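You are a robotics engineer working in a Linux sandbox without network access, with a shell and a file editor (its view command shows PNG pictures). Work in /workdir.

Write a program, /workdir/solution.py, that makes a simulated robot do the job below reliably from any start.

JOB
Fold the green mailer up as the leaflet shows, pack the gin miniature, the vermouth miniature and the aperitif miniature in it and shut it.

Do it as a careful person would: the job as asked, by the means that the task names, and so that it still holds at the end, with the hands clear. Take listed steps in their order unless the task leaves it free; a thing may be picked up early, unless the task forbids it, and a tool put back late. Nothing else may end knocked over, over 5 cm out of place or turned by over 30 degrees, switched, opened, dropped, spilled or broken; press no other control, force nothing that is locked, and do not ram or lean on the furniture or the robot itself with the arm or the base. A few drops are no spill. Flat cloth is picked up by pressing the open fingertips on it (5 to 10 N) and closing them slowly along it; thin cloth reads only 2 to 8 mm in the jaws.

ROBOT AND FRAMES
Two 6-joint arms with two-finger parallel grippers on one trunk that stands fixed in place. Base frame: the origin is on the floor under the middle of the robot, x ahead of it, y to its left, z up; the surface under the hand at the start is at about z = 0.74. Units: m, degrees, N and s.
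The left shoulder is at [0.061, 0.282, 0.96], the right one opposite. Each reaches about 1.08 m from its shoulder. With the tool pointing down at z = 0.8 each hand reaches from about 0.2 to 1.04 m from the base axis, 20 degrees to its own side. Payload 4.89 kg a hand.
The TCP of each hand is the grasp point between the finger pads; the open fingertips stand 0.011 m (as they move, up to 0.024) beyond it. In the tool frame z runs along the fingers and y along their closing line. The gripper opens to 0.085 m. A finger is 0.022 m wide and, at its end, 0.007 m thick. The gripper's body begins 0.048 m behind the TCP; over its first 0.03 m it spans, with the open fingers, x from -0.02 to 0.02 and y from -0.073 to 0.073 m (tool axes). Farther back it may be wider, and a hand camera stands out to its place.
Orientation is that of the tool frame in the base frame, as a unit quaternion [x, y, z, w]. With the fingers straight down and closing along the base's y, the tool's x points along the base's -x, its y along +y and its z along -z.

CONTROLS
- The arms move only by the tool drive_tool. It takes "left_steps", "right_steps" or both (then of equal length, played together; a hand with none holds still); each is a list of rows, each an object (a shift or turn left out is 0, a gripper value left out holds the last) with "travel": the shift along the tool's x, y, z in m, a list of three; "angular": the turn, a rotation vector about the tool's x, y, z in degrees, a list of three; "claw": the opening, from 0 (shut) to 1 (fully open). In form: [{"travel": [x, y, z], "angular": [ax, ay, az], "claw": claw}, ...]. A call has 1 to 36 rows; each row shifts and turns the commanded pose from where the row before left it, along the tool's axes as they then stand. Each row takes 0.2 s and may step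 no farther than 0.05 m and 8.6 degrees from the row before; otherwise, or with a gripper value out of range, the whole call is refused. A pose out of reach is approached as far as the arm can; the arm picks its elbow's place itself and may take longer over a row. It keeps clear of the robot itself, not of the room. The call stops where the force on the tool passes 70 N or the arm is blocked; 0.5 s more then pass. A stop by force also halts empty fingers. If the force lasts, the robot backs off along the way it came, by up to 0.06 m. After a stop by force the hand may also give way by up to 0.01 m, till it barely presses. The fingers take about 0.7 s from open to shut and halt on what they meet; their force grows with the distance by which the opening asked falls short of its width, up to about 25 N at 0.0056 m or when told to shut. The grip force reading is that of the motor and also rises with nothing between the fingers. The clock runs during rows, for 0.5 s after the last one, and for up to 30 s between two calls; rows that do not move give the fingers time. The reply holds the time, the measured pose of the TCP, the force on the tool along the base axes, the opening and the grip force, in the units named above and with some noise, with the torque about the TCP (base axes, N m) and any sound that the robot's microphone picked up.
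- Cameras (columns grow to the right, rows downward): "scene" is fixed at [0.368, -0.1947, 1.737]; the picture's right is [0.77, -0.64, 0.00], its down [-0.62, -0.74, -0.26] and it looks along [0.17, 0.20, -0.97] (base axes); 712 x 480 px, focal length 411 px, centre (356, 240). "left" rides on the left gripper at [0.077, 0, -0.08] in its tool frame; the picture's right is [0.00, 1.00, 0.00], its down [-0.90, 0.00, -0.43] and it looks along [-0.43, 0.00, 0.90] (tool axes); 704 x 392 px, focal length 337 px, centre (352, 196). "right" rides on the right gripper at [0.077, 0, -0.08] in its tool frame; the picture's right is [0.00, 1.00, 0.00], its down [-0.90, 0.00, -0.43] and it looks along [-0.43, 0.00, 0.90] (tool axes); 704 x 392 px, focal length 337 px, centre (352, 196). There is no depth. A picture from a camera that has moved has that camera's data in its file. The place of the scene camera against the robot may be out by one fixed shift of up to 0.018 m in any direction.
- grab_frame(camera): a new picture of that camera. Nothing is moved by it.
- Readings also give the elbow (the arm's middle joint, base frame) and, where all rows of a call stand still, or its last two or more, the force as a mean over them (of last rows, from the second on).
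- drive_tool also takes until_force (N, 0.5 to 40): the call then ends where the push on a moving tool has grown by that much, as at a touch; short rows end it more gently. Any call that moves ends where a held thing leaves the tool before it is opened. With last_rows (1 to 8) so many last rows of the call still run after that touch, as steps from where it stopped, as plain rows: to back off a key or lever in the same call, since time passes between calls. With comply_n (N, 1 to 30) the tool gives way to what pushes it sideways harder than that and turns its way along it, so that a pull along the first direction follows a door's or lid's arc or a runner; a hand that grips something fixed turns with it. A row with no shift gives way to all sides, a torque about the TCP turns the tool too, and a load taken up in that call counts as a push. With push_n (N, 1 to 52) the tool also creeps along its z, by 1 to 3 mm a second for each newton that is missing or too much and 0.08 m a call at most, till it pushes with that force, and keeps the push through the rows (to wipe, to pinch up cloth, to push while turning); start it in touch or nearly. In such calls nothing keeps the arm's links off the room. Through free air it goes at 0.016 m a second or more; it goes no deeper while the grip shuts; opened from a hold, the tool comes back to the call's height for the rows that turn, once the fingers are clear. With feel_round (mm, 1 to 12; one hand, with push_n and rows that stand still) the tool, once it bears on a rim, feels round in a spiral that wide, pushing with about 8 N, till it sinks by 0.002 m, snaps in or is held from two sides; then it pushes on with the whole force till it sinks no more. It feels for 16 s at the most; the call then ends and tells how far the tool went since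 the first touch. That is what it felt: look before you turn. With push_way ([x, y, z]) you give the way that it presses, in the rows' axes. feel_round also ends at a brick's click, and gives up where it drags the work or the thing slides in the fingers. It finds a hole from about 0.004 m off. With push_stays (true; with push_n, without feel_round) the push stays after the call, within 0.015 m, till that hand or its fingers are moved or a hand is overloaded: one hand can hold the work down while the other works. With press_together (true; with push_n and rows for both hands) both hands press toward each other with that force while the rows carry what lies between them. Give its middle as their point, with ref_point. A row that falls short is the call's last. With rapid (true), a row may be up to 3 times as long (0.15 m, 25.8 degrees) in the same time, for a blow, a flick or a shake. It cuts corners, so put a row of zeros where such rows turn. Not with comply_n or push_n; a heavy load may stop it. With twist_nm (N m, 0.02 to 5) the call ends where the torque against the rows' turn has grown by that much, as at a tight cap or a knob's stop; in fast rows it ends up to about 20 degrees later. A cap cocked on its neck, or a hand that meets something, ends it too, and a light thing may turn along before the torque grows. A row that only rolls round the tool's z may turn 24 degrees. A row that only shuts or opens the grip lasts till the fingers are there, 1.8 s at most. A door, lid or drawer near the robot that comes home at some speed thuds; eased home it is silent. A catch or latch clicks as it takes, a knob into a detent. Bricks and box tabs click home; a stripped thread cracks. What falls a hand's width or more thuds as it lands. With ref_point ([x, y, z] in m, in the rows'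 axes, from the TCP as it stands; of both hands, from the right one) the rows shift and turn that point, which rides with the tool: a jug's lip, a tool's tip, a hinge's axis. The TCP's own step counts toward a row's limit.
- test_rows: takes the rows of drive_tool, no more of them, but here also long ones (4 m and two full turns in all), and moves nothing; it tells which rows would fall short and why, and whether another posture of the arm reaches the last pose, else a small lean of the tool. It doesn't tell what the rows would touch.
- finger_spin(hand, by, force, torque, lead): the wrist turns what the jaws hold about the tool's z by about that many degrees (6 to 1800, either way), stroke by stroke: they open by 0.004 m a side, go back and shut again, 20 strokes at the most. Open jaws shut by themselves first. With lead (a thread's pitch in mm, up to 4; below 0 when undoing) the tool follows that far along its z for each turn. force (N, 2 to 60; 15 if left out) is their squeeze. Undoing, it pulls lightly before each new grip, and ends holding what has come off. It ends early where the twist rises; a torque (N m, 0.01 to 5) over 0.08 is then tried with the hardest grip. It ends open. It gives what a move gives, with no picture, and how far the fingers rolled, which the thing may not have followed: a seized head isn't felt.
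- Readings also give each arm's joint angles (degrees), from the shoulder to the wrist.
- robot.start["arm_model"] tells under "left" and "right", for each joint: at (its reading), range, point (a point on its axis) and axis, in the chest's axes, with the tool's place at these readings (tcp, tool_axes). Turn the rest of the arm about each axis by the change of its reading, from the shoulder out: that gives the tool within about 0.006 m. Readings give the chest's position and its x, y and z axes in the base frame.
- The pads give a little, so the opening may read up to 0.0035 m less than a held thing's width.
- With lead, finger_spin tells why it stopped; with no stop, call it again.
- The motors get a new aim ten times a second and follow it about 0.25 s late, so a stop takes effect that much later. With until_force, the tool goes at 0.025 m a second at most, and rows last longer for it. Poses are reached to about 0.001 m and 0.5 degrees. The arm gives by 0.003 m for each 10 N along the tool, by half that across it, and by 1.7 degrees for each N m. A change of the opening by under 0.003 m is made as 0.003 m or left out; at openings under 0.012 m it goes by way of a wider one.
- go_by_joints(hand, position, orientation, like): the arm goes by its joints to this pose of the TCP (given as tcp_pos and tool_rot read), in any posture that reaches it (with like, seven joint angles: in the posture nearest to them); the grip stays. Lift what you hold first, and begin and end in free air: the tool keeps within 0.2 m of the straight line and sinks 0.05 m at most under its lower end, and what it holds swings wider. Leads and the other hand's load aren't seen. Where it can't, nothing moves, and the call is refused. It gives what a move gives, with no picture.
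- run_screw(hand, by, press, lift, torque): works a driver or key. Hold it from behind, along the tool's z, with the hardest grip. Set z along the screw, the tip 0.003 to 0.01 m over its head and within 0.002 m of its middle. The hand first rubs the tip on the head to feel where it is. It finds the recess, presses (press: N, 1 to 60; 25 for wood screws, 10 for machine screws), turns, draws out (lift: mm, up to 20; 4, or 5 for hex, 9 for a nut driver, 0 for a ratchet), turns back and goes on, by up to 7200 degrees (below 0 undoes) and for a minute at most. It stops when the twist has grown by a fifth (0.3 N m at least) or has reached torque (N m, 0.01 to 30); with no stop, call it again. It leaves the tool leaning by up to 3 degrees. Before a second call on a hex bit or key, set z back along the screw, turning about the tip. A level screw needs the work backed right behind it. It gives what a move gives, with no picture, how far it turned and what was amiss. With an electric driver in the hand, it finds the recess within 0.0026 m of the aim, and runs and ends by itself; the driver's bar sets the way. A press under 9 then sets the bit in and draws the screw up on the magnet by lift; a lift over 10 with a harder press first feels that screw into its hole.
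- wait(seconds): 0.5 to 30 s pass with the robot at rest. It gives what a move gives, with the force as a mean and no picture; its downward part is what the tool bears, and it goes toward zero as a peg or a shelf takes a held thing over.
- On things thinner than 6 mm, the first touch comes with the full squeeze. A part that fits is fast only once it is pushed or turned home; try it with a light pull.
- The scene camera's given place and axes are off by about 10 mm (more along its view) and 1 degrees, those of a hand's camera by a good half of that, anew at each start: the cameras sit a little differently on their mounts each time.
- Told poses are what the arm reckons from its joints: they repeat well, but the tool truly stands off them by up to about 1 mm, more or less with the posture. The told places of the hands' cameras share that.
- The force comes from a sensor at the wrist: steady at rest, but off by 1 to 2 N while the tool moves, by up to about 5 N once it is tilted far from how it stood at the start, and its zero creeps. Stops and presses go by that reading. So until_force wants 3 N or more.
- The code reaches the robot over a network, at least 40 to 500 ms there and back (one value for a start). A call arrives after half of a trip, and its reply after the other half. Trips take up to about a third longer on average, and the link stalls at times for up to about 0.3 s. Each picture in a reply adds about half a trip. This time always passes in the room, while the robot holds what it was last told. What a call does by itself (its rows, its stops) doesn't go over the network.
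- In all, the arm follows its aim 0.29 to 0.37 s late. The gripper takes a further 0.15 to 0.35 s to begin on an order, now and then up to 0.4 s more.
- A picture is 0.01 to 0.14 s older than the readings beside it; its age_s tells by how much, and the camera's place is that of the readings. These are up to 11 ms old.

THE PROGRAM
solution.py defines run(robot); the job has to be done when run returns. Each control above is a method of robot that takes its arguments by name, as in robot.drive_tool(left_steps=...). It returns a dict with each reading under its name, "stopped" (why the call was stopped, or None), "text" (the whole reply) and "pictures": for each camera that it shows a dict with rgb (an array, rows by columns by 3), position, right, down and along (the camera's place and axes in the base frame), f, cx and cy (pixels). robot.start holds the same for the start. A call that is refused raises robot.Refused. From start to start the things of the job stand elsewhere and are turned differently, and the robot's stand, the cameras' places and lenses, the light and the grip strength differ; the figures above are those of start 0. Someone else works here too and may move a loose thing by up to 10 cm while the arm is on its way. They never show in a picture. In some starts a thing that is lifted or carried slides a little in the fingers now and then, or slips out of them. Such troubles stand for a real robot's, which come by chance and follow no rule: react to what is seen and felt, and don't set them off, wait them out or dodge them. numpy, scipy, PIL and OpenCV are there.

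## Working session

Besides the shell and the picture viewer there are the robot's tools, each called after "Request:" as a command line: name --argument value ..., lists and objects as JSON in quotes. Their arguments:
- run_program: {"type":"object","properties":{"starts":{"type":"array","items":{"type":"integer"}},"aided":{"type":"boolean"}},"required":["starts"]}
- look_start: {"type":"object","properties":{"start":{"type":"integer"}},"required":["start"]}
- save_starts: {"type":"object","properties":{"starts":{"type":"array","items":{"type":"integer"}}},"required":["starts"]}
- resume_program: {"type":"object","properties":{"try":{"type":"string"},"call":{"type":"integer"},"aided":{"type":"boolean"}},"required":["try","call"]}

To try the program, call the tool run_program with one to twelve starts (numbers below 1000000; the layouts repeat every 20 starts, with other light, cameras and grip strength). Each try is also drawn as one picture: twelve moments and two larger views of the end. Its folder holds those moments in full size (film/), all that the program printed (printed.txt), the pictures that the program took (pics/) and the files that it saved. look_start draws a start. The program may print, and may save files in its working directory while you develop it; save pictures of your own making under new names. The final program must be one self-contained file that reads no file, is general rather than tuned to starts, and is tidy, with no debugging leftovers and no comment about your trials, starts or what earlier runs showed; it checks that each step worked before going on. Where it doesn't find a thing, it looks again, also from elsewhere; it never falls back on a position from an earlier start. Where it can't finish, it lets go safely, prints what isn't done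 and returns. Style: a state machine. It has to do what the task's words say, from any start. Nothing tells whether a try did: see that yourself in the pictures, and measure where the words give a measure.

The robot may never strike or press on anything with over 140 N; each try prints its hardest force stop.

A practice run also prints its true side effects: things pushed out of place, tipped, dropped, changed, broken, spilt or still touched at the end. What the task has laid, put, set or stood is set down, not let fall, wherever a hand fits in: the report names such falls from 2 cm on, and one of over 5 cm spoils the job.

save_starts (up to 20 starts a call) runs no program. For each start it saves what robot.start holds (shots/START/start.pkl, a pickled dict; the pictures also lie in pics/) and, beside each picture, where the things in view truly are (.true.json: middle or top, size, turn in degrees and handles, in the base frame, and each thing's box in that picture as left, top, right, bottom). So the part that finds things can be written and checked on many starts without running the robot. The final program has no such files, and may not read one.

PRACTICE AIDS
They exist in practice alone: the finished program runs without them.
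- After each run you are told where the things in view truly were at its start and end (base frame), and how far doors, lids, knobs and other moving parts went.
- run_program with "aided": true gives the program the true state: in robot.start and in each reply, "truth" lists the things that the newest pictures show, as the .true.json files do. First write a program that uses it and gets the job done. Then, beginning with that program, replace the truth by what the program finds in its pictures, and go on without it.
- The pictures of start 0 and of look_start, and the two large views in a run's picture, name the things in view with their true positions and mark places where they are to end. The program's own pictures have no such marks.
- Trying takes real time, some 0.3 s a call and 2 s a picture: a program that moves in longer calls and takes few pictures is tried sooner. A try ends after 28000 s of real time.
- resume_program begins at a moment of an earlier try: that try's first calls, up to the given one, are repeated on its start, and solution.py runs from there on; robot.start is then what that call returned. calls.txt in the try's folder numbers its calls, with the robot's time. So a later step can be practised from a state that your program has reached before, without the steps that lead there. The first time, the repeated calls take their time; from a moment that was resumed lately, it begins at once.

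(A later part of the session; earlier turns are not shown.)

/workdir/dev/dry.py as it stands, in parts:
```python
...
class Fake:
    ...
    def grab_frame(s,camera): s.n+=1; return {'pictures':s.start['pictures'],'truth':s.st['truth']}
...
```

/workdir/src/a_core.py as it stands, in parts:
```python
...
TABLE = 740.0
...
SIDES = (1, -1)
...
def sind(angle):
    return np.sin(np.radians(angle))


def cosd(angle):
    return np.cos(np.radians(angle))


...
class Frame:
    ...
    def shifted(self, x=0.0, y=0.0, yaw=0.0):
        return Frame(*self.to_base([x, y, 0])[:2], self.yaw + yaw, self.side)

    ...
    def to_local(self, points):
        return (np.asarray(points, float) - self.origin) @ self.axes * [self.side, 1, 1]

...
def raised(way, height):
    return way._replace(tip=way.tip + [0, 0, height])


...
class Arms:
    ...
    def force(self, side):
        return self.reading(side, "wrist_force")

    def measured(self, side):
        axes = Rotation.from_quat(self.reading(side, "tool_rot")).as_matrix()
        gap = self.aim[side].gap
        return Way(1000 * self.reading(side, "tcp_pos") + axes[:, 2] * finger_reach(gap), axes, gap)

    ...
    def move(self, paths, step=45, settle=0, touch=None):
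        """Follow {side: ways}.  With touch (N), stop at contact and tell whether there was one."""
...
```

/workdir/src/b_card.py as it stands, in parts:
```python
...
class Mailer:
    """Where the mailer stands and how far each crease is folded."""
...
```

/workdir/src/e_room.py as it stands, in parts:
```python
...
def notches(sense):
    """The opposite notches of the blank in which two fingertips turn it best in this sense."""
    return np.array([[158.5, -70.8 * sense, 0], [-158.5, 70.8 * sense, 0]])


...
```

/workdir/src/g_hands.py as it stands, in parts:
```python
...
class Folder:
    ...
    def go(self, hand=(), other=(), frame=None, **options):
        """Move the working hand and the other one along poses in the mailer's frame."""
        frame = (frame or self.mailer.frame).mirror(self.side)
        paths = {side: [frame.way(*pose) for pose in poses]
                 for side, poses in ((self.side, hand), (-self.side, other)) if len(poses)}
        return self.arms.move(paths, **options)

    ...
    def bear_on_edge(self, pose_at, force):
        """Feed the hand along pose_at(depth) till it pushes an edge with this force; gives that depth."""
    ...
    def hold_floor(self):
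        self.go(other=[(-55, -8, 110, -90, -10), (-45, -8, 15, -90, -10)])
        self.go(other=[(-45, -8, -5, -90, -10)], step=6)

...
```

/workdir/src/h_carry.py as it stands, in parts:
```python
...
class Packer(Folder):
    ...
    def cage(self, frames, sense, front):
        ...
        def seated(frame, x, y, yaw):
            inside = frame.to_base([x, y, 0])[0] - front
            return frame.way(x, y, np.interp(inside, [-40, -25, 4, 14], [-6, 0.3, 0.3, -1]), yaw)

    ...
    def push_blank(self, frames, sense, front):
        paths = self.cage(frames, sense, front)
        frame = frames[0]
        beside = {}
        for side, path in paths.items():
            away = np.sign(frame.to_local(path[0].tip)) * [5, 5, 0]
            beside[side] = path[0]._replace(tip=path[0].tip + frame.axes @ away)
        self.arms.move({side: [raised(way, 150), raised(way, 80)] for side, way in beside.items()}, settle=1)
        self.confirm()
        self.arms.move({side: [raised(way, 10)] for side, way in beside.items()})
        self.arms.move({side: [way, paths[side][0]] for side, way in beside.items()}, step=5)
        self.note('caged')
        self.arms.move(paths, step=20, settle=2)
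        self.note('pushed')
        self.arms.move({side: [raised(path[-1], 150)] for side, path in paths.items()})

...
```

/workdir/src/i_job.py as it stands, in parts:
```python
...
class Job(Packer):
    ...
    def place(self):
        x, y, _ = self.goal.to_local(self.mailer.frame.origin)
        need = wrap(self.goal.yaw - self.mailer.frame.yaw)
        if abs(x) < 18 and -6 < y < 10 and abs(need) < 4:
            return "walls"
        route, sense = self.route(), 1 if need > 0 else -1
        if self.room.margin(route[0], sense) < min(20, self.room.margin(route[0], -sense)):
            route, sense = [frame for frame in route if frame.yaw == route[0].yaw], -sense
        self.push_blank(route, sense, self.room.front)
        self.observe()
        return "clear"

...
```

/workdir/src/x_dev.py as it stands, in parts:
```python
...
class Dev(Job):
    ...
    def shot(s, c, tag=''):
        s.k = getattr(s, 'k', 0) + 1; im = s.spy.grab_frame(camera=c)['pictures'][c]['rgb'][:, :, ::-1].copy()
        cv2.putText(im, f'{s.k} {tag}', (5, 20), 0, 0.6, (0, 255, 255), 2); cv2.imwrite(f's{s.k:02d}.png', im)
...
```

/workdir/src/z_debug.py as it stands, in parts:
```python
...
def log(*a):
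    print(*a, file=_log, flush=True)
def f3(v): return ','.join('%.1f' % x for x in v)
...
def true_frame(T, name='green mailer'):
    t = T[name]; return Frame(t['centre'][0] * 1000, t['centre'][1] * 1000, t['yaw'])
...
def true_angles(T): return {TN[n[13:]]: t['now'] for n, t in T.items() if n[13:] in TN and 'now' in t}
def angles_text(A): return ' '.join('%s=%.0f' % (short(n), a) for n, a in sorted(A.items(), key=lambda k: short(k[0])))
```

```bash
cd /workdir && python3 - <<'E'
def sub(f,a,b):
    s=open(f).read(); assert s.count(a)==1,(f,a,s.count(a)); open(f,'w').write(s.replace(a,b))
sub('src/e_room.py','''    """The opposite notches of the blank in which two fingertips turn it best in this sense."""
    return np.array([[158.5, -70.8 * sense, 0], [-158.5, 70.8 * sense, 0]])''','''    """The opposite notches in which two fingertips, bearing on the ears' ends, turn the blank in this sense."""
    return np.array([[158.5, 70.8 * sense, 0], [-158.5, -70.8 * sense, 0]])''')
sub('src/h_carry.py',"np.interp(inside, [-40, -25, 4, 14], [-6, 0.3, 0.3, -1])","np.interp(inside, [-40, -25, 4, 14], [-6, 0.3, 0.3, -0.1])")
sub('src/h_carry.py',"self.arms.move(paths, step=20, settle=2)","self.arms.move(paths, step=9, settle=2)")
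sub('src/i_job.py','''        route, sense = self.route(), 1 if need > 0 else -1
''','''        sense = 1 if need > 0 else -1
        route = self.room.route(self.mailer.frame, self.goal.shifted(0, -np.clip(y, -3, 3), 1.5 * sense))
''')
sub('src/i_job.py','-6 < y < 10','-7 < y < 9')
E
dev/mk
```

```text
(no output)
```

Request:
run_program --starts '[0]' --aided true

```text
start 0: the program ran to its end; ended at 514 s after 225 calls; force stops 0; side effects: none; picture: runs/051_start0/film.png
truly, at the start (base frame, m): green mailer middle [0.614, -0.12, 0.742], turned -14.0 degrees; gin miniature middle [0.52, 0.189, 0.75], turned -7.0 degrees; green mailer inside top [0.615, -0.116, 0.743], turned -14.0 degrees; vermouth miniature middle [0.805, 0.244, 0.75], turned -55.0 degrees; aperitif miniature middle [0.56, -0.345, 0.75], turned 149.0 degrees; green mailer tuck flap middle [0.679, 0.14, 0.742], turned to 0.0 degrees (shut 90.0, open 0.0); green mailer front wall middle [0.592, -0.208, 0.742], turned to -0.0 degrees (shut 90.0, open 0.0); green mailer right front ear middle [0.705, -0.235, 0.742], turned to -0.0 degrees (shut 90.0, open 0.0); copper tray middle [0.645, 0.495, 0.751], turned -90.0 degrees; green mailer left front ear middle [0.48, -0.179, 0.742], turned to -0.0 degrees (shut 90.0, open 0.0); green mailer lid middle [0.658, 0.056, 0.742], turned to 0.0 degrees (shut 90.0, open 0.0); green mailer left lid wing middle [0.555, 0.082, 0.742], turned to 0.0 degrees (shut 90.0, open 0.0); green mailer right outer wall middle [0.737, -0.15, 0.742], turned to -0.0 degrees (shut 90.0, open 0.0); green mailer right lid wing middle [0.761, 0.031, 0.742], turned to -0.0 degrees (shut 90.0, open 0.0); green mailer right wall top middle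 [0.771, -0.159, 0.742], turned to -0.0 degrees (shut 90.0, open 0.0); green mailer left outer wall middle [0.492, -0.089, 0.742], turned to -0.1 degrees (shut 90.0, open 0.0)
truly, at the end (base frame, m): green mailer middle [0.571, 0.046, 0.741], turned -89.0 degrees; gin miniature middle [0.573, -0.005, 0.753], turned 90.0 degrees; green mailer inside top [0.575, 0.046, 0.743], turned -89.0 degrees; vermouth miniature middle [0.574, 0.057, 0.787], turned 96.0 degrees; aperitif miniature middle [0.557, -0.356, 0.75], turned -91.0 degrees; green mailer left inner wall middle [0.57, 0.053, 0.774], turned to 7.0 degrees (shut 90.0, open 0.0); green mailer left wall top middle [0.57, 0.087, 0.784], turned to 50.1 degrees (shut 90.0, open 0.0); green mailer left outer wall middle [0.57, 0.115, 0.763], turned to 138.9 degrees (shut 90.0, open 0.0); green mailer back wall middle [0.662, 0.048, 0.741], turned to 0.0 degrees (shut 90.0, open 0.0); green mailer front wall middle [0.479, 0.045, 0.741], turned to -0.0 degrees (shut 90.0, open 0.0); green mailer right outer wall middle [0.572, -0.08, 0.742], turned to 0.1 degrees (shut 90.0, open 0.0); green mailer left back ear middle [0.659, 0.164, 0.742], turned to 0.3 degrees (shut 90.0, open 0.0); green mailer left front ear middle [0.479, 0.161, 0.742], turned to 0.3 degrees (shut 90.0, open 0.0); green mailer right back ear middle [0.662, -0.069, 0.742], turned to 0.3 degrees (shut 90.0, open 0.0); green mailer right front ear middle [0.482, -0.071, 0.742], turned to 0.2 degrees (shut 90.0, open 0.0); green mailer right wall top middle [0.573, -0.115, 0.742], turned to 5.8 degrees (shut 90.0, open 0.0)
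truly, parts that move: green mailer tuck flap turns from 90 (shut) to 0 (open) degrees: 0 at the start, 0 to 0 on the way, 0 at the end; green mailer front wall turns from 90 (shut) to 0 (open) degrees: -0 at the start, -0.4 to 0.2 on the way, -0 at the end; green mailer right front ear turns from 90 (shut) to 0 (open) degrees: -0 at the start, -0.1 to 0.2 on the way, 0.2 at the end; green mailer left front ear turns from 90 (shut) to 0 (open) degrees: -0 at the start, -0.1 to 0.3 on the way, 0.3 at the end; green mailer lid turns from 90 (shut) to 0 (open) degrees: 0 at the start, 0 to 0.2 on the way, -0 at the end; green mailer left lid wing turns from 90 (shut) to 0 (open) degrees: 0 at the start, 0 to 0.2 on the way, 0.2 at the end; green mailer right outer wall turns from 90 (shut) to 0 (open) degrees: -0 at the start, -0 to 3.2 on the way, 0.1 at the end; green mailer right lid wing turns from 90 (shut) to 0 (open) degrees: -0 at the start, -0 to 0.1 on the way, 0.1 at the end
```

```bash
cd /workdir && dev/L | tail -n +15
```

```text
== #61 place t=101
  #64 caged l 158.1,69.6,-0.0 F 0.2,0.5,-0.2 | r -158.3,-70.4,0.4 F 0.6,-0.8,-0.2  
  #66 pushed l 25.7,277.4,-0.1 F 0.4,-0.1,-1.0 | r 96.4,-61.7,0.3 F 0.4,-0.9,-0.2  
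#71 seen 578.0,0.0,-90.0 
== #71 clear t=129
== #71 place t=129
== #71 walls t=129
  #76 bear 2.0 missing 6.1 r 22.6,-134.9,0.3 F 1.1,-2.5,-0.7 | l 23.8,78.5,5.5 F -2.0,-3.2,17.3  
  #77 bear 5.0 missing -0.1 r 22.0,-133.3,-0.0 F 1.4,-8.7,-0.1 | l 23.9,79.7,5.5 F -0.8,0.4,16.3  
  #78 lifted r 22.5,-97.3,108.2 F 1.1,-0.9,-0.4 | l 23.9,80.0,5.5 F -1.1,0.9,16.4  
  #81 floor down r 22.5,-113.7,12.1 F -0.1,-0.4,-1.9 | l 1.6,0.6,7.8 F 0.9,-3.0,19.9  
  #83 front r 32.5,-136.7,80.0 F 0.6,-0.3,-2.3 | l 1.6,0.6,7.8 F 0.8,-2.6,19.7  
#92 seen 578.0,1.0,-90.0 
== #92 back t=183
  #98 back r -20.5,12.6,18.6 F 1.4,-0.8,-0.5 | l -146.8,0.5,7.5 F 0.4,-5.4,26.6  
  #102 front r -24.7,-22.4,14.9 F 1.4,-1.1,-0.5 | l -146.8,0.9,7.5 F -0.9,-4.2,26.6  
#108 seen 578.0,2.0,-90.0 
== #108 ears t=229
  #112 ear r 50.1,36.2,15.3 F 0.9,-0.4,-1.4 | l -43.8,-7.7,4.0 F -2.1,-6.1,23.5  
  #115 ear r 51.0,-35.7,13.0 F 1.4,-0.0,-0.4 | l -43.7,-7.4,4.1 F -0.0,-4.4,22.9  
#121 seen 579.0,2.0,-90.0 
  #125 ear l 49.2,35.8,13.9 F 0.8,-0.1,0.3 | r -44.8,-8.3,4.2 F -2.6,-5.5,22.0  
  #128 ear l 49.8,-36.1,11.4 F 0.6,-0.3,0.1 | r -44.7,-8.1,3.9 F -1.9,-4.6,21.5  
#134 seen 579.0,2.0,-90.0 
== #134 sides t=309
  #146 bear 2.0 missing 0.6 r 239.9,-0.4,0.3 F 7.3,-1.5,-0.3 | l -44.1,-7.8,4.3 F -1.0,-4.1,25.2  
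  #148 side lifted r 190.8,-0.8,86.0 F 0.3,-0.9,-0.9 | l -44.2,-7.7,4.3 F -1.2,-3.5,25.3 rI=-2 rT=5 
  #154 rolled r 120.3,-1.4,13.1 F -0.0,-0.5,-0.7 w70 | l -44.0,-7.4,4.2 F -0.9,-2.7,25.1  
  #156 pinched r 90.2,-2.0,11.6 F 0.5,-0.8,-1.4 | l -44.0,-7.4,4.2 F -0.7,-2.8,25.0  
  #159 pressed r 90.3,-2.7,57.9 F 0.3,-0.5,-0.8 | l -44.0,-7.4,4.2 F -0.5,-2.6,25.1  
#165 seen 579.0,2.0,-90.0 
  #171 bear 2.0 missing 3.2 l 239.0,-0.1,-0.2 F 6.8,-0.1,4.4 | r -45.2,-9.7,3.8 F -2.7,-5.5,21.1  
  #172 bear 3.6 missing -0.7 l 239.0,-0.1,-0.2 F 10.7,-0.3,4.4 | r -45.2,-9.7,3.8 F -2.9,-5.6,21.4  
  #174 side lifted l 188.7,-0.7,82.6 F 1.6,0.5,-0.8 | r -45.5,-9.4,3.8 F -3.3,-5.1,21.6 lI=15 lO=16 lT=43 
  #180 rolled l 119.4,-1.1,10.7 F 1.1,-0.8,2.7 w72 | r -45.1,-9.4,3.8 F -2.6,-4.0,21.3 lI=3 lO=138 lT=18 
  #182 pinched l 91.4,-0.9,9.0 F 8.1,-0.3,1.7 | r -45.2,-9.3,3.8 F -3.1,-3.6,21.2  
  #185 pressed l 85.7,-1.5,65.1 F -4.6,-2.5,19.7 | r -45.2,-9.2,3.8 F -2.5,-2.5,20.5 lO=104 
#191 seen 580.0,1.0,-90.0 lO=81
== #191 pack t=449
  #198 picked gin l 304.5,120.5,93.2 F 0.6,0.1,-1.7 w44 | r -290.1,-21.8,199.7 F -0.3,-1.0,-0.6  
  #202 down l -24.9,12.4,26.6 F -0.8,0.1,0.7 w44 | r -290.2,-21.8,199.6 F -0.8,-0.6,-0.7 lI=10 lO=140 lT=62 
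  #206 stowed l 1.1,4.9,115.0 F 0.1,0.2,-0.9 w50 | r -290.1,-21.8,199.7 F -0.7,-0.6,-0.6 lI=4 lO=83 lT=34 
#211 seen 578.0,31.0,-92.0 lO=77
  #218 picked vermouth l 277.5,259.5,94.3 F 0.6,-0.5,-1.2 w44 | r -290.1,-19.9,200.0 F -0.5,-1.3,-0.3  
  #222 down l 23.0,16.4,41.0 F 2.9,0.9,7.5 w47 | r -289.8,-20.1,200.0 F -0.8,-0.6,-0.3 lI=2 lO=142 lT=49 
SETBACK stopped in row 5 (left hand): the held thing left the tool; the commanded pose is now the measured one
  #225 at l 26.2,-0.0,50.9 F 0.0,0.2,-1.8 w50 | r -290.1,-20.0,199.8 F -0.8,-0.7,-0.4 lI=7 lO=139 
```

```bash
cd /workdir && for r in 003 004 005 006 007 008; do echo "== $r"; d=$(ls -d runs/${r}_*); awk '/^def run/,0' $d/solution.py | head -24 | cut -c1-170; head -c 900 $d/log.txt 2>/dev/null | cut -c1-150; done 2>&1 | head -150
```

```text
== 003
def run(robot):
    G=Rig(robot); G.from_truth()
    OL=ori(0,-30,0); OR=ori(0,0,0)
    G.go(left=[([-60,30,100],OL,0),([-60,30,15],OL)],right=[([55,-135,100],OR,0),([55,-145,10],OR)]); G.show()
    for z in (8,6,5,4,3,2):
        G.go(left=[([-60,30,z],OL)],settle=2); G.show('L%d'%z)
    for z in (3,2,1,0,-1):
        G.go(right=[([55,-145,z],OR)],settle=2); G.show('R%.1f'%z)
    G.go(right=[([55,-145,0.5],OR)],settle=2); G.show()
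    for y in (-138,-137,-136,-135,-134,-133):
        G.go(right=[([55,y,0.5],OR)],settle=2); G.show('Ry%.1f'%y)
        if G.force('right')[1]<-3: break
    G.shot('right'); G.shot('left')
    r0=-y-11-59
    for a in (5,10,20,30,45,60):
        G.go(right=[([55,-59-11-r0*np.cos(np.radians(a)),0.5+r0*np.sin(np.radians(a))],OR)],settle=2,step=8); G.show('a%d'%a); G.truth()
    G.shot('right'); G.shot('left')
== 004
def run(robot):
    G=Rig(robot); G.from_truth()
    OL=ori(0,-30,20); OR=ori(0,0,0); X=25
    G.go(left=[([X,45,100],OL,0),([X,45,15],OL)],right=[([X,-135,100],OR,0),([X,-145,10],OR)]); G.show()
    G.go(left=[([X,45,1],OL)],right=[([X,-145,0],OR)],settle=2,step=5); G.show()
    G.shot('right')
    for y in (-136,-135,-134,-133,-132):
        G.go(right=[([X,y,0.3],OR)],settle=2); G.show('Ry%.1f'%y)
        if G.force('right')[1]<-5: break
    r0=-y-11-59
    for a in (3,6,10,20,30,45,60):
        G.go(right=[([X,-59-11-r0*np.cos(np.radians(a)),0.3+r0*np.sin(np.radians(a))*(1 if a<50 else 0.8)],OR)],settle=2,step=8); G.show('a%d'%a); G.truth()
    G.shot('right'); G.shot('left')
    for y in (-90,-80,-70,-60,-50,-40):
        G.go(right=[([X,y,44],OR)],settle=3,step=10); G.show('y%d'%y); G.truth()
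        G.go(right=[([X,-135,44],OR)],settle=2,step=15); G.truth('   back')
    robot.wait(seconds=20); G.shot('right')
    G.go(left=[([X,45,100],OL)],right=[([X,-135,100],OR)])
== 005
def run(robot):
    G=Rig(robot); G.from_truth()
    OL=ori(90,-25,0); OR=ori(0,10,0); X=45
    G.go(left=[([-40,5,100],OL,1),([-40,5,15],OL)],right=[([X,-135,100],OR,0),([X,-145,10],OR)])
    G.go(left=[([-40,5,1],OL)],right=[([X,-145,1],OR)],settle=2,step=5); G.show()
    G.shot('right')
    for y in (-136,-135,-134,-133,-132):
        G.go(right=[([X,y,1.3],OR)],settle=2); G.show('Ry%.1f'%y,'right')
        if G.force('right')[1]<-4: break
    r0=-y-11-59
    for a in (10,20,30,45,60):
        G.go(right=[([X,-59-11-r0*np.cos(np.radians(a)),1.3+r0*np.sin(np.radians(a))*(1 if a<50 else 0.8)],OR)],settle=2,step=8); G.show('a%d'%a,'right'); G.truth()
    G.shot('right'); G.shot('left')
    OL=ori(0,-30,20)
    G.go(left=[([-40,5,20],None),([-10,35,20],OL,0),([-10,35,3],OL)],step=10)
    for y in (-90,-80,-70,-60,-50,-40):
        G.go(right=[([X,y,44],OR)],settle=3,step=10); G.show('y%d'%y,'right'); G.truth()
        G.go(right=[([X,-135,44],OR)],settle=2,step=15); G.truth('   back')
    robot.wait(seconds=20); G.shot('right')
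    G.go(left=[([-10,45,100],OL)],right=[([X,-135,100],OR)])
 t=5.8 l -39.7,5.4,6.3 e 0.3,0.4,5.3 F -0.1,-2.2,12.4 w86 | r 45.4,-145.4,1.1 e 0.4,-0.4,0.1 F 0.9,0.0,0.3 w0
[1 ] T: [0. 0. 1.] -80 0 
Ry-136.0 t=7.3 r 45.5,-136.3,1.6 e 0.5,-0.3,0.3 F 0.5,-0.6,0.0 w0
Ry-135.0 t=8.6 r 45.5,-135.7,1.6 e 0.5,-0.7,0.3 F 0.8,-1.5,0.0 w0
Ry-134.0 t=9.9 r 45.5,-135.4,1.6 e 0.5,-1.4,0.3 F 1.2,-3.2,0.1 w0
Ry-133.0 t=11.3 r 45.6,-134.2,1.6 e 0.6,-1.2,0.3 F 0.8,-4.2,-0.1 w0
a10 t=12.8 r 45.5,-132.0,12.3 e 0.5,0.0,0.0 F 0.2,-0.0,-0.4 w0
 T: [0.2 1.  1. ] -80 0 FW=1
a20 t=14.3 r 45.6,-129.5,23.1 e 0.6,-0.3,0.2 F 0.8,-0.3,-0.3 w0
 T: [0.2 1.  1. ] -80 0 FW=1
a30 t=15.8 r 45.6,-125.4,32.9 e 0.6,-0.9,0.1 F 0.8,-0.6,0.0 w0
 T: [0.2 1.  1. ] -80 0 FW=1
a45 t=17.5 r 44.9,-115.5,46.0 e -0.1,-0.9,0.1 F 0.9,-0.7,-0.4 w0
 T: [0.2 1.  1. ] -80 0 FW=1
a60 t=19.1 r 45.2,-102.3,45.3 e 0.2,-0.8,0.3 F 0.6,-0.7,0.2 w0
 T: [0.2 1.  1. ] -80 0 FW=1
[2 ] T: [0.2 1.  1. ] -80 0 FW=1
[3
== 006
def run(robot):
    G=Rig(robot); G.from_truth()
    OL=ori(90,-25,0); OR=ori(0,0,0); X=35
    G.go(left=[([-40,5,100],OL,1),([-40,5,15],OL)],right=[([X,-135,100],OR,0),([X,-145,10],OR)])
    G.go(left=[([-40,5,-1],OL)],right=[([X,-145,0],OR)],settle=2,step=5); G.show()
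    G.shot('right')
    for y in (-136,-134,-133,-132,-131,-130):
        G.go(right=[([X,y,0.3],OR)],settle=2); G.show('Ry%.1f'%y,'right')
        if G.force('right')[1]<-7: break
    r0=-y-11-59
    for a in (2,4,6,8,10,14,20,30,45,60):
        G.go(right=[([X,-59-11-r0*np.cos(np.radians(a)),0.3+r0*np.sin(np.radians(a))*(1 if a<50 else 0.8)],OR)],settle=3,step=3); G.show('a%d'%a,'right'); T=G.truth()
    if T['green mailer front wall']['now']<20: return
    G.shot('right'); G.shot('left')
    OL=ori(0,-30,20)
    G.go(left=[([-40,5,20],None),([-10,35,20],OL,0),([-10,35,3],OL)],step=10)
    for y in (-90,-80,-70,-60,-50,-40):
        G.go(right=[([X,y,44],OR)],settle=3,step=10); G.show('y%d'%y,'right'); G.truth()
        G.go(right=[([X,-135,44],OR)],settle=2,step=15); G.truth('   back')
    robot.wait(seconds=20); G.shot('right')
    G.go(left=[([-10,45,100],OL)],right=[([X,-135,100],OR)])
  OFF left [0.4 0.7 7.1] 
 t=5.8 l -39.6,5.7,6.1 e 0.4,0.7,7.1 F -0.6,-2.6,16.3 w86 | r 35.7,-145.2,0.6 e 0.7,-0.2,0.6 F 0.5,0.0,0.1 w0
[1 ] T: [0. 0. 1.] -80 0 
Ry-136.0 t=7.3 r 35.9,-136.7,1.1 e 0.9,-0.7,0.8 F 0.6,-0.7,-0.2 w0
Ry-134.0 t=8.6 r 36.0,-135.2,0.5 e 1.0,-1.2,0.2 F 0.8,-4.5,-0.3 w0
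Ry-133.0 t=9.9 r 36.1,-134.8,0.4 e 1.1,-1.8,0.1 F 0.8,-4.8,0.2 w0
Ry-132.0 t=11.3 r 36.3,-133.9,0.4 e 1.3,-1.9,0.1 F 1.4,-6.9,0.7 w0
Ry-131.0 t=12.6 r 35.7,-133.2,0.2 e 0.7,-2.2,-0.1 F 2.4,-7.0,0.0 w0
a2 t=14.1 r 36.0,-133.0,2.2 e 1.0,-2.0,-0.2 F 1.5,-6.5,-1.0 w0
 T: [-0.6  2.1  1. ] -80 0 FW=1
a4 t=15.6 r 35.8,-133.1,4.2 e 0.8,-2.2,-0.4 F 1.4,-5.1,-1.1 w0
 T: [-0.6  2.1  1. ] -80 0 FW=4
a6 t=17.1 r 36.0,-132.8,5.6 e 1.0,-2.1,-1.1 F 0.7,-4.6,-1.8 w0
 T: [-0.6  2.1  1. ] -80 0 FW=5
a8 t=18.6 r 35.9,-130.8,9.0 e 0.9,-0.4,0.2 F 0.6,-0.2,-0.4 w0
 T: [-0.6  2.1  1. ] -80 0 FW=1
a10 t=20.2 r 35.9,-130.0
== 007
def run(robot):
    G=Rig(robot); G.from_truth()
    OL=ori(90,-25,0); OR=ori(0,0,0); X=25
    G.go(left=[([-20,5,100],OL,1),([-20,5,15],OL)],right=[([X,-135,100],OR,0),([X,-145,10],OR)])
    G.go(left=[([-20,5,-9],OL)],right=[([X,-145,0],OR)],settle=2,step=5); G.show()
    G.shot('right')
    for y in (-136,-132,-131,-130,-129,-128,-127,-126):
        G.go(right=[([X,y,0.],OR)],settle=2); G.show('Ry%.1f'%y,'right')
        if G.force('right')[1]<-13: break
    r0=-y-11-59
    for a in (2,4,6,8,10,14,20,30,45,60):
        G.go(right=[([X,-59-11-r0*np.cos(np.radians(a)),0.+r0*np.sin(np.radians(a))*(1 if a<50 else 0.8)],OR)],settle=3,step=3); G.show('a%d'%a,'right'); T=G.truth()
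    if T['green mailer front wall']['now']<20: return
    G.shot('right'); G.shot('left')
    OL=ori(0,-30,20)
    G.go(left=[([-20,5,20],None),([-10,35,20],OL,0),([-10,35,3],OL)],step=10)
    for y in (-90,-80,-70,-60,-50,-40):
        G.go(right=[([X,y,44],OR)],settle=3,step=10); G.show('y%d'%y,'right'); G.truth()
        G.go(right=[([X,-135,44],OR)],settle=2,step=15); G.truth('   back')
    robot.wait(seconds=20); G.shot('right')
    G.go(left=[([-10,45,100],OL)],right=[([X,-135,100],OR)])
 t=6.0 l -19.6,5.3,5.9 e 0.4,0.3,14.9 F -1.9,-6.9,36.5 w86 | r 25.2,-145.0,0.2 e 0.2,-0.0,0.2 F 0.4,0.0,0.3 w0
[1 ] T: [0. 0. 1.] -80 0 
Ry-136.0 t=7.5 r 25.1,-136.4,0.3 e 0.1,-0.4,0.3 F 0.8,-0.5,-0.5 w0
Ry-132.0 t=8.8 r 25.7,-135.4,0.8 e 0.7,-3.4,0.8 F 1.2,-7.5,1.6 w0
Ry-131.0 t=10.1 r 25.8,-135.1,0.8 e 0.8,-4.1,0.8 F 0.5,-8.6,1.3 w0
Ry-130.0 t=11.4 r 25.9,-134.8,0.7 e 0.9,-4.8,0.7 F 0.9,-11.3,4.7 w0
Ry-129.0 t=12.7 r 26.4,-133.8,0.7 e 1.4,-4.8,0.7 F 2.8,-11.8,2.8 w0
Ry-128.0 t=14.1 r 26.4,-133.5,0.7 e 1.4,-5.5,0.7 F 3.0,-14.2,3.7 w0
a2 t=15.6 r 26.5,-133.5,1.2 e 1.5,-5.5,-0.8 F 2.3,-11.3,0.2 w0
 T: [-0.6  2.1  1. ] -80 0 FW=1
a4 t=17.1 r 26.3,-133.0,2.9 e 1.3,-5.1,-1.2 F 2.9,-11.3,-0.8 w0
 T: [-0.6  2.1  1. ] -80 0 FW=2
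a6 t=18.6 r 26.5,-132.9,4.6 e 1.5,-5.3,-1.5 F 2.2,-11.0,-1.1 w0
```

```bash
cd /workdir && cat > /tmp/e1.py <<'E'
def experiment(J):
    A=J.arms; J.side=1
    def st(tag):
        J.spy.grab_frame(camera='scene'); T=J.spy.T; F=J.mailer.frame
        log(tag,f3(F.to_local(A.measured(1).tip)),'F',f3((A.force(1)-z)@F.axes),'l',f3(F.to_local(A.measured(-1).tip)),angles_text({k:v for k,v in true_angles(T).items() if k in('front','back')}),f3(F.to_local(1000*np.array(T['green mailer']['centre']))))
    def at_edge(depth, angle=0):
        radius = 183 - depth + 0.06 * angle
        return 22, 48 - radius * cosd(angle), radius * sind(angle), 0, 0, 1
    J.go([(22, -135, 100, 0, 0, 1)], [(22, 80, 100, 0, -20, 15)], settle=1)
    J.go([(22, -145, 10, 0, 0, 1)], [(22, 80, 15, 0, -20, 15)])
    J.go([(22, -145, 0, 0, 0, 1)], [(22, 77, -3, 0, -20, 15)], step=5,settle=3); z=A.force(1)
    d=J.bear_on_edge(at_edge,7); st('bear')
    for a in (0.3,0.6,1,1.5,2,3,5,8,12):
        J.go([at_edge(d,a)],step=3,settle=3); st(a)
    J.shot('right')
E
dev/mk -e /tmp/e1.py 051_start0 71
```

```text
(no output)
```

Request:
resume_program --try "051_start0" --call 71 --aided true

```text
start 0: the program ran to its end; ended at 163 s after 29 calls; force stops 0; side effects: kit box front is still touched; kit box back is still touched; picture: runs/052_start0/film.png
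truly, at the start (base frame, m): green mailer middle [0.614, -0.12, 0.742], turned -14.0 degrees; gin miniature middle [0.52, 0.189, 0.75], turned -7.0 degrees; green mailer inside top [0.615, -0.116, 0.743], turned -14.0 degrees; vermouth miniature middle [0.805, 0.244, 0.75], turned -55.0 degrees; aperitif miniature middle [0.56, -0.345, 0.75], turned 149.0 degrees; green mailer tuck flap middle [0.679, 0.14, 0.742], turned to 0.0 degrees (shut 90.0, open 0.0); green mailer front wall middle [0.592, -0.208, 0.742], turned to -0.0 degrees (shut 90.0, open 0.0); green mailer right front ear middle [0.705, -0.235, 0.742], turned to -0.0 degrees (shut 90.0, open 0.0); copper tray middle [0.645, 0.495, 0.751], turned -90.0 degrees; green mailer left front ear middle [0.48, -0.179, 0.742], turned to -0.0 degrees (shut 90.0, open 0.0); green mailer lid middle [0.658, 0.056, 0.742], turned to 0.0 degrees (shut 90.0, open 0.0); green mailer left lid wing middle [0.555, 0.082, 0.742], turned to 0.0 degrees (shut 90.0, open 0.0); green mailer right outer wall middle [0.737, -0.15, 0.742], turned to -0.0 degrees (shut 90.0, open 0.0); green mailer right lid wing middle [0.761, 0.031, 0.742], turned to -0.0 degrees (shut 90.0, open 0.0); green mailer right wall top middle [0.771, -0.159, 0.742], turned to -0.0 degrees (shut 90.0, open 0.0); green mailer left outer wall middle [0.492, -0.089, 0.742], turned to -0.1 degrees (shut 90.0, open 0.0)
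truly, at the end (base frame, m): green mailer middle [0.58, -0.001, 0.752], turned -90.0 degrees; gin miniature middle [0.692, 0.308, 0.75], turned 90.0 degrees; green mailer inside top [0.585, -0.001, 0.753], turned -90.0 degrees; vermouth miniature middle [0.836, 0.299, 0.75], turned 90.0 degrees; aperitif miniature middle [0.557, -0.356, 0.75], turned -91.0 degrees; green mailer back wall middle [0.671, -0.001, 0.742], turned to 10.3 degrees (shut 90.0, open 0.0); green mailer front wall middle [0.491, -0.001, 0.771], turned to 3.9 degrees (shut 90.0, open 0.0); green mailer lid middle [0.761, -0.001, 0.741], turned to 0.1 degrees (shut 90.0, open 0.0); green mailer right back ear middle [0.669, -0.117, 0.742], turned to 0.1 degrees (shut 90.0, open 0.0); green mailer right front ear middle [0.492, -0.117, 0.77], turned to 0.0 degrees (shut 90.0, open 0.0); green mailer left back ear middle [0.67, 0.115, 0.742], turned to 0.1 degrees (shut 90.0, open 0.0); green mailer right lid wing middle [0.761, -0.107, 0.742], turned to 0.1 degrees (shut 90.0, open 0.0); green mailer right outer wall middle [0.58, -0.127, 0.753], turned to 0.8 degrees (shut 90.0, open 0.0); green mailer left front ear middle [0.492, 0.116, 0.77], turned to 0.0 degrees (shut 90.0, open 0.0); green mailer left lid wing middle [0.762, 0.105, 0.742], turned to 0.1 degrees (shut 90.0, open 0.0); green mailer left outer wall middle [0.581, 0.125, 0.753], turned to 0.7 degrees (shut 90.0, open 0.0)
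truly, parts that move: green mailer tuck flap turns from 90 (shut) to 0 (open) degrees: 0 at the start, 0 to 0 on the way, 0 at the end; green mailer front wall turns from 90 (shut) to 0 (open) degrees: -0 at the start, -0 to 3.9 on the way, 3.9 at the end; green mailer right front ear turns from 90 (shut) to 0 (open) degrees: -0 at the start, -0 to 0.1 on the way, 0 at the end; green mailer left front ear turns from 90 (shut) to 0 (open) degrees: -0 at the start, -0 to -0 on the way, 0 at the end; green mailer lid turns from 90 (shut) to 0 (open) degrees: 0 at the start, 0 to 0.1 on the way, 0.1 at the end; green mailer left lid wing turns from 90 (shut) to 0 (open) degrees: 0 at the start, 0 to 0.1 on the way, 0.1 at the end; green mailer right outer wall turns from 90 (shut) to 0 (open) degrees: -0 at the start, -0 to 0.8 on the way, 0.8 at the end; green mailer right lid wing turns from 90 (shut) to 0 (open) degrees: -0 at the start, -0 to 0.1 on the way, 0.1 at the end
```

```bash
cd /workdir && dev/L
```

```text
  #77 bear 2.0 missing 4.5 r 22.3,-134.9,0.4 F 1.4,-3.6,-0.4 | l 23.2,78.6,5.3 F -2.0,-2.9,17.3  
  #78 bear 4.2 missing -1.5 r 22.3,-134.2,0.3 F 0.6,-9.6,2.8 | l 23.8,79.6,5.3 F -1.2,-0.5,16.2  
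  #79 bear 3.5 missing 2.7 r 22.3,-134.2,0.3 F 1.4,-5.4,0.3 | l 23.8,79.6,5.3 F -1.3,-1.1,16.3  
  #80 bear 4.8 missing -0.9 r 22.1,-134.0,0.3 F 1.5,-9.0,1.0 | l 23.8,79.8,5.3 F -0.9,-0.2,15.8  
bear 22.1,-134.0,0.3 F 0.3,-8.1,1.0 l 23.8,79.8,5.3 B=0 F=-0 0.0,1.0,2.0
0.3 22.1,-134.0,0.3 F 0.2,-7.8,0.8 l 23.8,79.8,5.3 B=0 F=-0 0.0,1.0,2.0
0.6 22.2,-133.8,0.9 F -1.1,-6.5,-0.3 l 23.9,79.9,5.3 B=0 F=-0 1.0,1.0,2.0
1 22.2,-133.8,2.8 F -1.0,-6.6,-0.8 l 23.9,80.0,5.3 B=1 F=0 1.0,1.0,2.0
1.5 22.3,-133.5,4.5 F -1.5,-6.7,-1.0 l 23.9,80.1,5.3 B=1 F=0 1.0,1.0,3.0
2 22.2,-133.5,5.8 F -1.1,-6.6,-1.0 l 23.7,79.9,5.3 B=2 F=0 1.0,1.0,3.0
3 22.1,-133.1,8.8 F -1.4,-6.3,-1.4 l 23.7,79.9,5.3 B=2 F=1 1.0,1.0,4.0
5 22.3,-132.8,15.5 F -0.5,-6.6,-0.9 l 23.7,80.0,5.3 B=4 F=1 1.0,2.0,6.0
8 22.4,-131.7,24.9 F -0.6,-6.0,-0.8 l 23.7,80.0,5.3 B=7 F=2 1.0,2.0,9.0
12 22.4,-129.5,37.2 F 0.6,-4.3,-1.2 l 23.7,80.1,5.3 B=10 F=4 1.0,2.0,12.0
```

```bash
cd /workdir && cat > /tmp/e1.py <<'E'
def experiment(J):
    global QUIET
    QUIET=True; A=J.arms
    def ang():
        J.spy.grab_frame(camera='scene'); J.mailer=Mailer(true_frame(J.spy.T)); return true_angles(J.spy.T)
    def front(depth, angle=0):
        radius = 183 - depth + 0.06 * angle
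        return 22, 48 - radius * cosd(angle), radius * sind(angle)+Z, 0, 0, 1
    def side(depth, angle=0):
        radius = np.interp(angle, [8, 15, 25, 45], [134.6, 133.1, 129.6, 123.1]) - depth
        return 104.4 + radius * cosd(angle), 0, radius * sind(angle)+Z, 90
    for kind,edge in (('front',front),('side',side)):
      for J.side in SIDES:
        J.go([(220,0,150,0)],[(-220,0,150,-90)]); ang()
        Z=0
        if kind=='front': J.go([(22,-145,100,0,0,1),(22,-145,10,0,0,1)],[(22,80,100,0,-20,15),(22,80,15,0,-20,15)]); J.go(other=[(22,77,-3,0,-20,15)],step=5)
        else: J.hold_floor(); J.go([(250,0,110,90),(250,0,12,90)])
        for force,step,Z in ((7,8,0),(7,3,0),(7,1.5,0),(7,8,-1),(7,3,-1),(10,3,-1),(5,3,-1)):
            out=''
            for _ in range(3):
                F=J.mailer.frame
                J.go([edge(-9,2),edge(-9)],step=8)
                try: d=J.bear_on_edge(edge,force)
                except Setback: out+=' nobear'; continue
                z=A.measured(J.side).tip[2]-TABLE
                J.go([edge(d,a) for a in (3,7)],step=step,settle=2); a=ang(); J.mailer=Mailer(F)
                out+=' [d%.1f z%.1f %.0f]'%(d,z,a.get('back',-9) if kind=='front' else a.get(('outer',J.side),-9))
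                J.go([edge(d,3),edge(-9,2)],step=8); ang()
            log(kind,J.side,force,step,Z,out)
        J.go([(edge(-12)[0],edge(-12)[1],100,*edge(0)[3:])]); A.move({-J.side:[raised(A.aim[-J.side],100)]})
E
dev/mk -e /tmp/e1.py 051_start0 71
```

```text
(no output)
```

Request:
resume_program --try "051_start0" --call 71 --aided true

```text
start 0: the program ran to its end; ended at 1104 s after 708 calls; force stops 0; side effects: none; picture: runs/053_start0/film.png
truly, at the start (base frame, m): green mailer middle [0.614, -0.12, 0.742], turned -14.0 degrees; gin miniature middle [0.52, 0.189, 0.75], turned -7.0 degrees; green mailer inside top [0.615, -0.116, 0.743], turned -14.0 degrees; vermouth miniature middle [0.805, 0.244, 0.75], turned -55.0 degrees; aperitif miniature middle [0.56, -0.345, 0.75], turned 149.0 degrees; green mailer tuck flap middle [0.679, 0.14, 0.742], turned to 0.0 degrees (shut 90.0, open 0.0); green mailer front wall middle [0.592, -0.208, 0.742], turned to -0.0 degrees (shut 90.0, open 0.0); green mailer right front ear middle [0.705, -0.235, 0.742], turned to -0.0 degrees (shut 90.0, open 0.0); copper tray middle [0.645, 0.495, 0.751], turned -90.0 degrees; green mailer left front ear middle [0.48, -0.179, 0.742], turned to -0.0 degrees (shut 90.0, open 0.0); green mailer lid middle [0.658, 0.056, 0.742], turned to 0.0 degrees (shut 90.0, open 0.0); green mailer left lid wing middle [0.555, 0.082, 0.742], turned to 0.0 degrees (shut 90.0, open 0.0); green mailer right outer wall middle [0.737, -0.15, 0.742], turned to -0.0 degrees (shut 90.0, open 0.0); green mailer right lid wing middle [0.761, 0.031, 0.742], turned to -0.0 degrees (shut 90.0, open 0.0); green mailer right wall top middle [0.771, -0.159, 0.742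], turned to -0.0 degrees (shut 90.0, open 0.0); green mailer left outer wall middle [0.492, -0.089, 0.742], turned to -0.1 degrees (shut 90.0, open 0.0)
truly, at the end (base frame, m): green mailer middle [0.585, 0.001, 0.741], turned -91.0 degrees; gin miniature middle [0.692, 0.308, 0.75], turned 90.0 degrees; green mailer inside top [0.589, 0.001, 0.743], turned -91.0 degrees; vermouth miniature middle [0.836, 0.299, 0.75], turned 90.0 degrees; aperitif miniature middle [0.557, -0.356, 0.75], turned -91.0 degrees; green mailer left inner wall middle [0.588, 0.198, 0.744], turned to 1.0 degrees (shut 90.0, open 0.0); green mailer right outer wall middle [0.582, -0.125, 0.742], turned to 0.1 degrees (shut 90.0, open 0.0); green mailer left wall top middle [0.588, 0.163, 0.742], turned to 0.9 degrees (shut 90.0, open 0.0); green mailer front wall middle [0.493, 0.003, 0.742], turned to 0.6 degrees (shut 90.0, open 0.0); green mailer right front ear middle [0.492, -0.113, 0.742], turned to -0.0 degrees (shut 90.0, open 0.0); green mailer back wall middle [0.676, 0.0, 0.741], turned to 0.0 degrees (shut 90.0, open 0.0); green mailer right wall top middle [0.582, -0.161, 0.742], turned to 0.8 degrees (shut 90.0, open 0.0); green mailer right back ear middle [0.673, -0.117, 0.742], turned to 0.1 degrees (shut 90.0, open 0.0); green mailer left outer wall middle [0.587, 0.127, 0.742], turned to 0.5 degrees (shut 90.0, open 0.0); green mailer right inner wall middle [0.581, -0.196, 0.743], turned to 0.8 degrees (shut 90.0, open 0.0); green mailer left back ear middle [0.677, 0.116, 0.742], turned to 0.1 degrees (shut 90.0, open 0.0)
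truly, parts that move: green mailer tuck flap turns from 90 (shut) to 0 (open) degrees: 0 at the start, 0 to 0 on the way, 0 at the end; green mailer front wall turns from 90 (shut) to 0 (open) degrees: -0 at the start, -0 to 2.4 on the way, 0.6 at the end; green mailer right front ear turns from 90 (shut) to 0 (open) degrees: -0 at the start, -0 to -0 on the way, -0 at the end; green mailer left front ear turns from 90 (shut) to 0 (open) degrees: -0 at the start, -0 to -0 on the way, -0 at the end; green mailer lid turns from 90 (shut) to 0 (open) degrees: 0 at the start, 0 to 0.1 on the way, 0 at the end; green mailer left lid wing turns from 90 (shut) to 0 (open) degrees: 0 at the start, 0 to 0.1 on the way, 0.1 at the end; green mailer right outer wall turns from 90 (shut) to 0 (open) degrees: -0 at the start, -0 to 5.1 on the way, 0.1 at the end; green mailer right lid wing turns from 90 (shut) to 0 (open) degrees: -0 at the start, -0 to 0.1 on the way, 0.1 at the end
```

```bash
cd /workdir && dev/L
```

```text
front 1 7 8 0  [d4.1 z-0.0 6] [d3.5 z0.1 6] [d4.3 z0.1 6]
front 1 7 3 0  [d3.5 z-0.0 6] [d4.1 z0.3 6] [d4.2 z0.1 6]
front 1 7 1.5 0  [d4.2 z0.6 6] [d4.3 z0.1 6] nobear
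front 1 7 8 -1  nobear nobear nobear
front 1 7 3 -1  [d2.9 z-0.1 6] nobear nobear
front 1 10 3 -1  [d3.9 z-0.0 6] [d4.5 z0.2 6] nobear
front 1 5 3 -1  [d2.0 z0.1 7] [d2.0 z0.2 6] [d2.0 z0.6 6]
front -1 7 8 0  [d3.8 z0.1 6] nobear [d3.4 z0.1 6]
front -1 7 3 0  [d3.0 z0.1 6] [d4.0 z-0.0 6] [d2.9 z-0.0 6]
front -1 7 1.5 0  [d2.9 z0.1 6] [d3.0 z-0.0 6] [d2.5 z-0.0 6]
front -1 7 8 -1  [d2.9 z-0.0 6] [d3.0 z0.2 6] [d3.0 z0.1 6]
front -1 7 3 -1  [d2.9 z0.1 6] [d2.8 z0.1 6] [d3.1 z-0.1 6]
front -1 10 3 -1  [d3.9 z-0.0 6] [d3.2 z-0.0 6] [d4.4 z-0.0 6]
front -1 5 3 -1  [d1.3 z0.1 6] [d2.0 z0.1 6] [d2.0 z-0.0 6]
side 1 7 8 0  [d2.2 z1.6 0] nobear [d2.8 z2.2 3]
side 1 7 3 0  [d2.8 z2.0 3] [d2.9 z1.4 3] [d2.0 z2.2 5]
side 1 7 1.5 0  [d2.6 z1.9 4] [d2.0 z1.6 4] [d2.0 z1.7 4]
side 1 7 8 -1  [d2.0 z0.4 4] [d2.7 z0.7 3] [d2.0 z0.4 4]
side 1 7 3 -1  [d2.0 z0.5 4] [d2.0 z0.6 4] [d2.0 z-0.1 3]
side 1 10 3 -1  [d2.4 z0.5 3] [d3.3 z0.3 2] [d3.9 z0.1 0]
side 1 5 3 -1  [d1.4 z0.5 5] [d0.8 z0.2 5] nobear
side -1 7 8 0  [d2.0 z-0.1 2] [d2.0 z0.4 3] [d2.0 z0.3 2]
side -1 7 3 0  [d1.8 z0.4 3] [d2.0 z-0.1 2] nobear
side -1 7 1.5 0  [d1.4 z-0.1 5] [d2.0 z-0.1 3] [d2.0 z-0.1 4]
side -1 7 8 -1  [d3.5 z-0.3 1] [d2.3 z0.1 3] [d4.1 z-0.3 0]
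side -1 7 3 -1  [d2.0 z-0.3 3] [d1.5 z-0.3 4] [d2.6 z-0.0 2]
side -1 10 3 -1  [d4.4 z-0.2 -0] [d2.3 z-0.2 1] [d3.2 z-0.2 -0]
side -1 5 3 -1  [d0.7 z-0.2 4] [d1.4 z-0.1 3] [d0.4 z-0.5 4]
```

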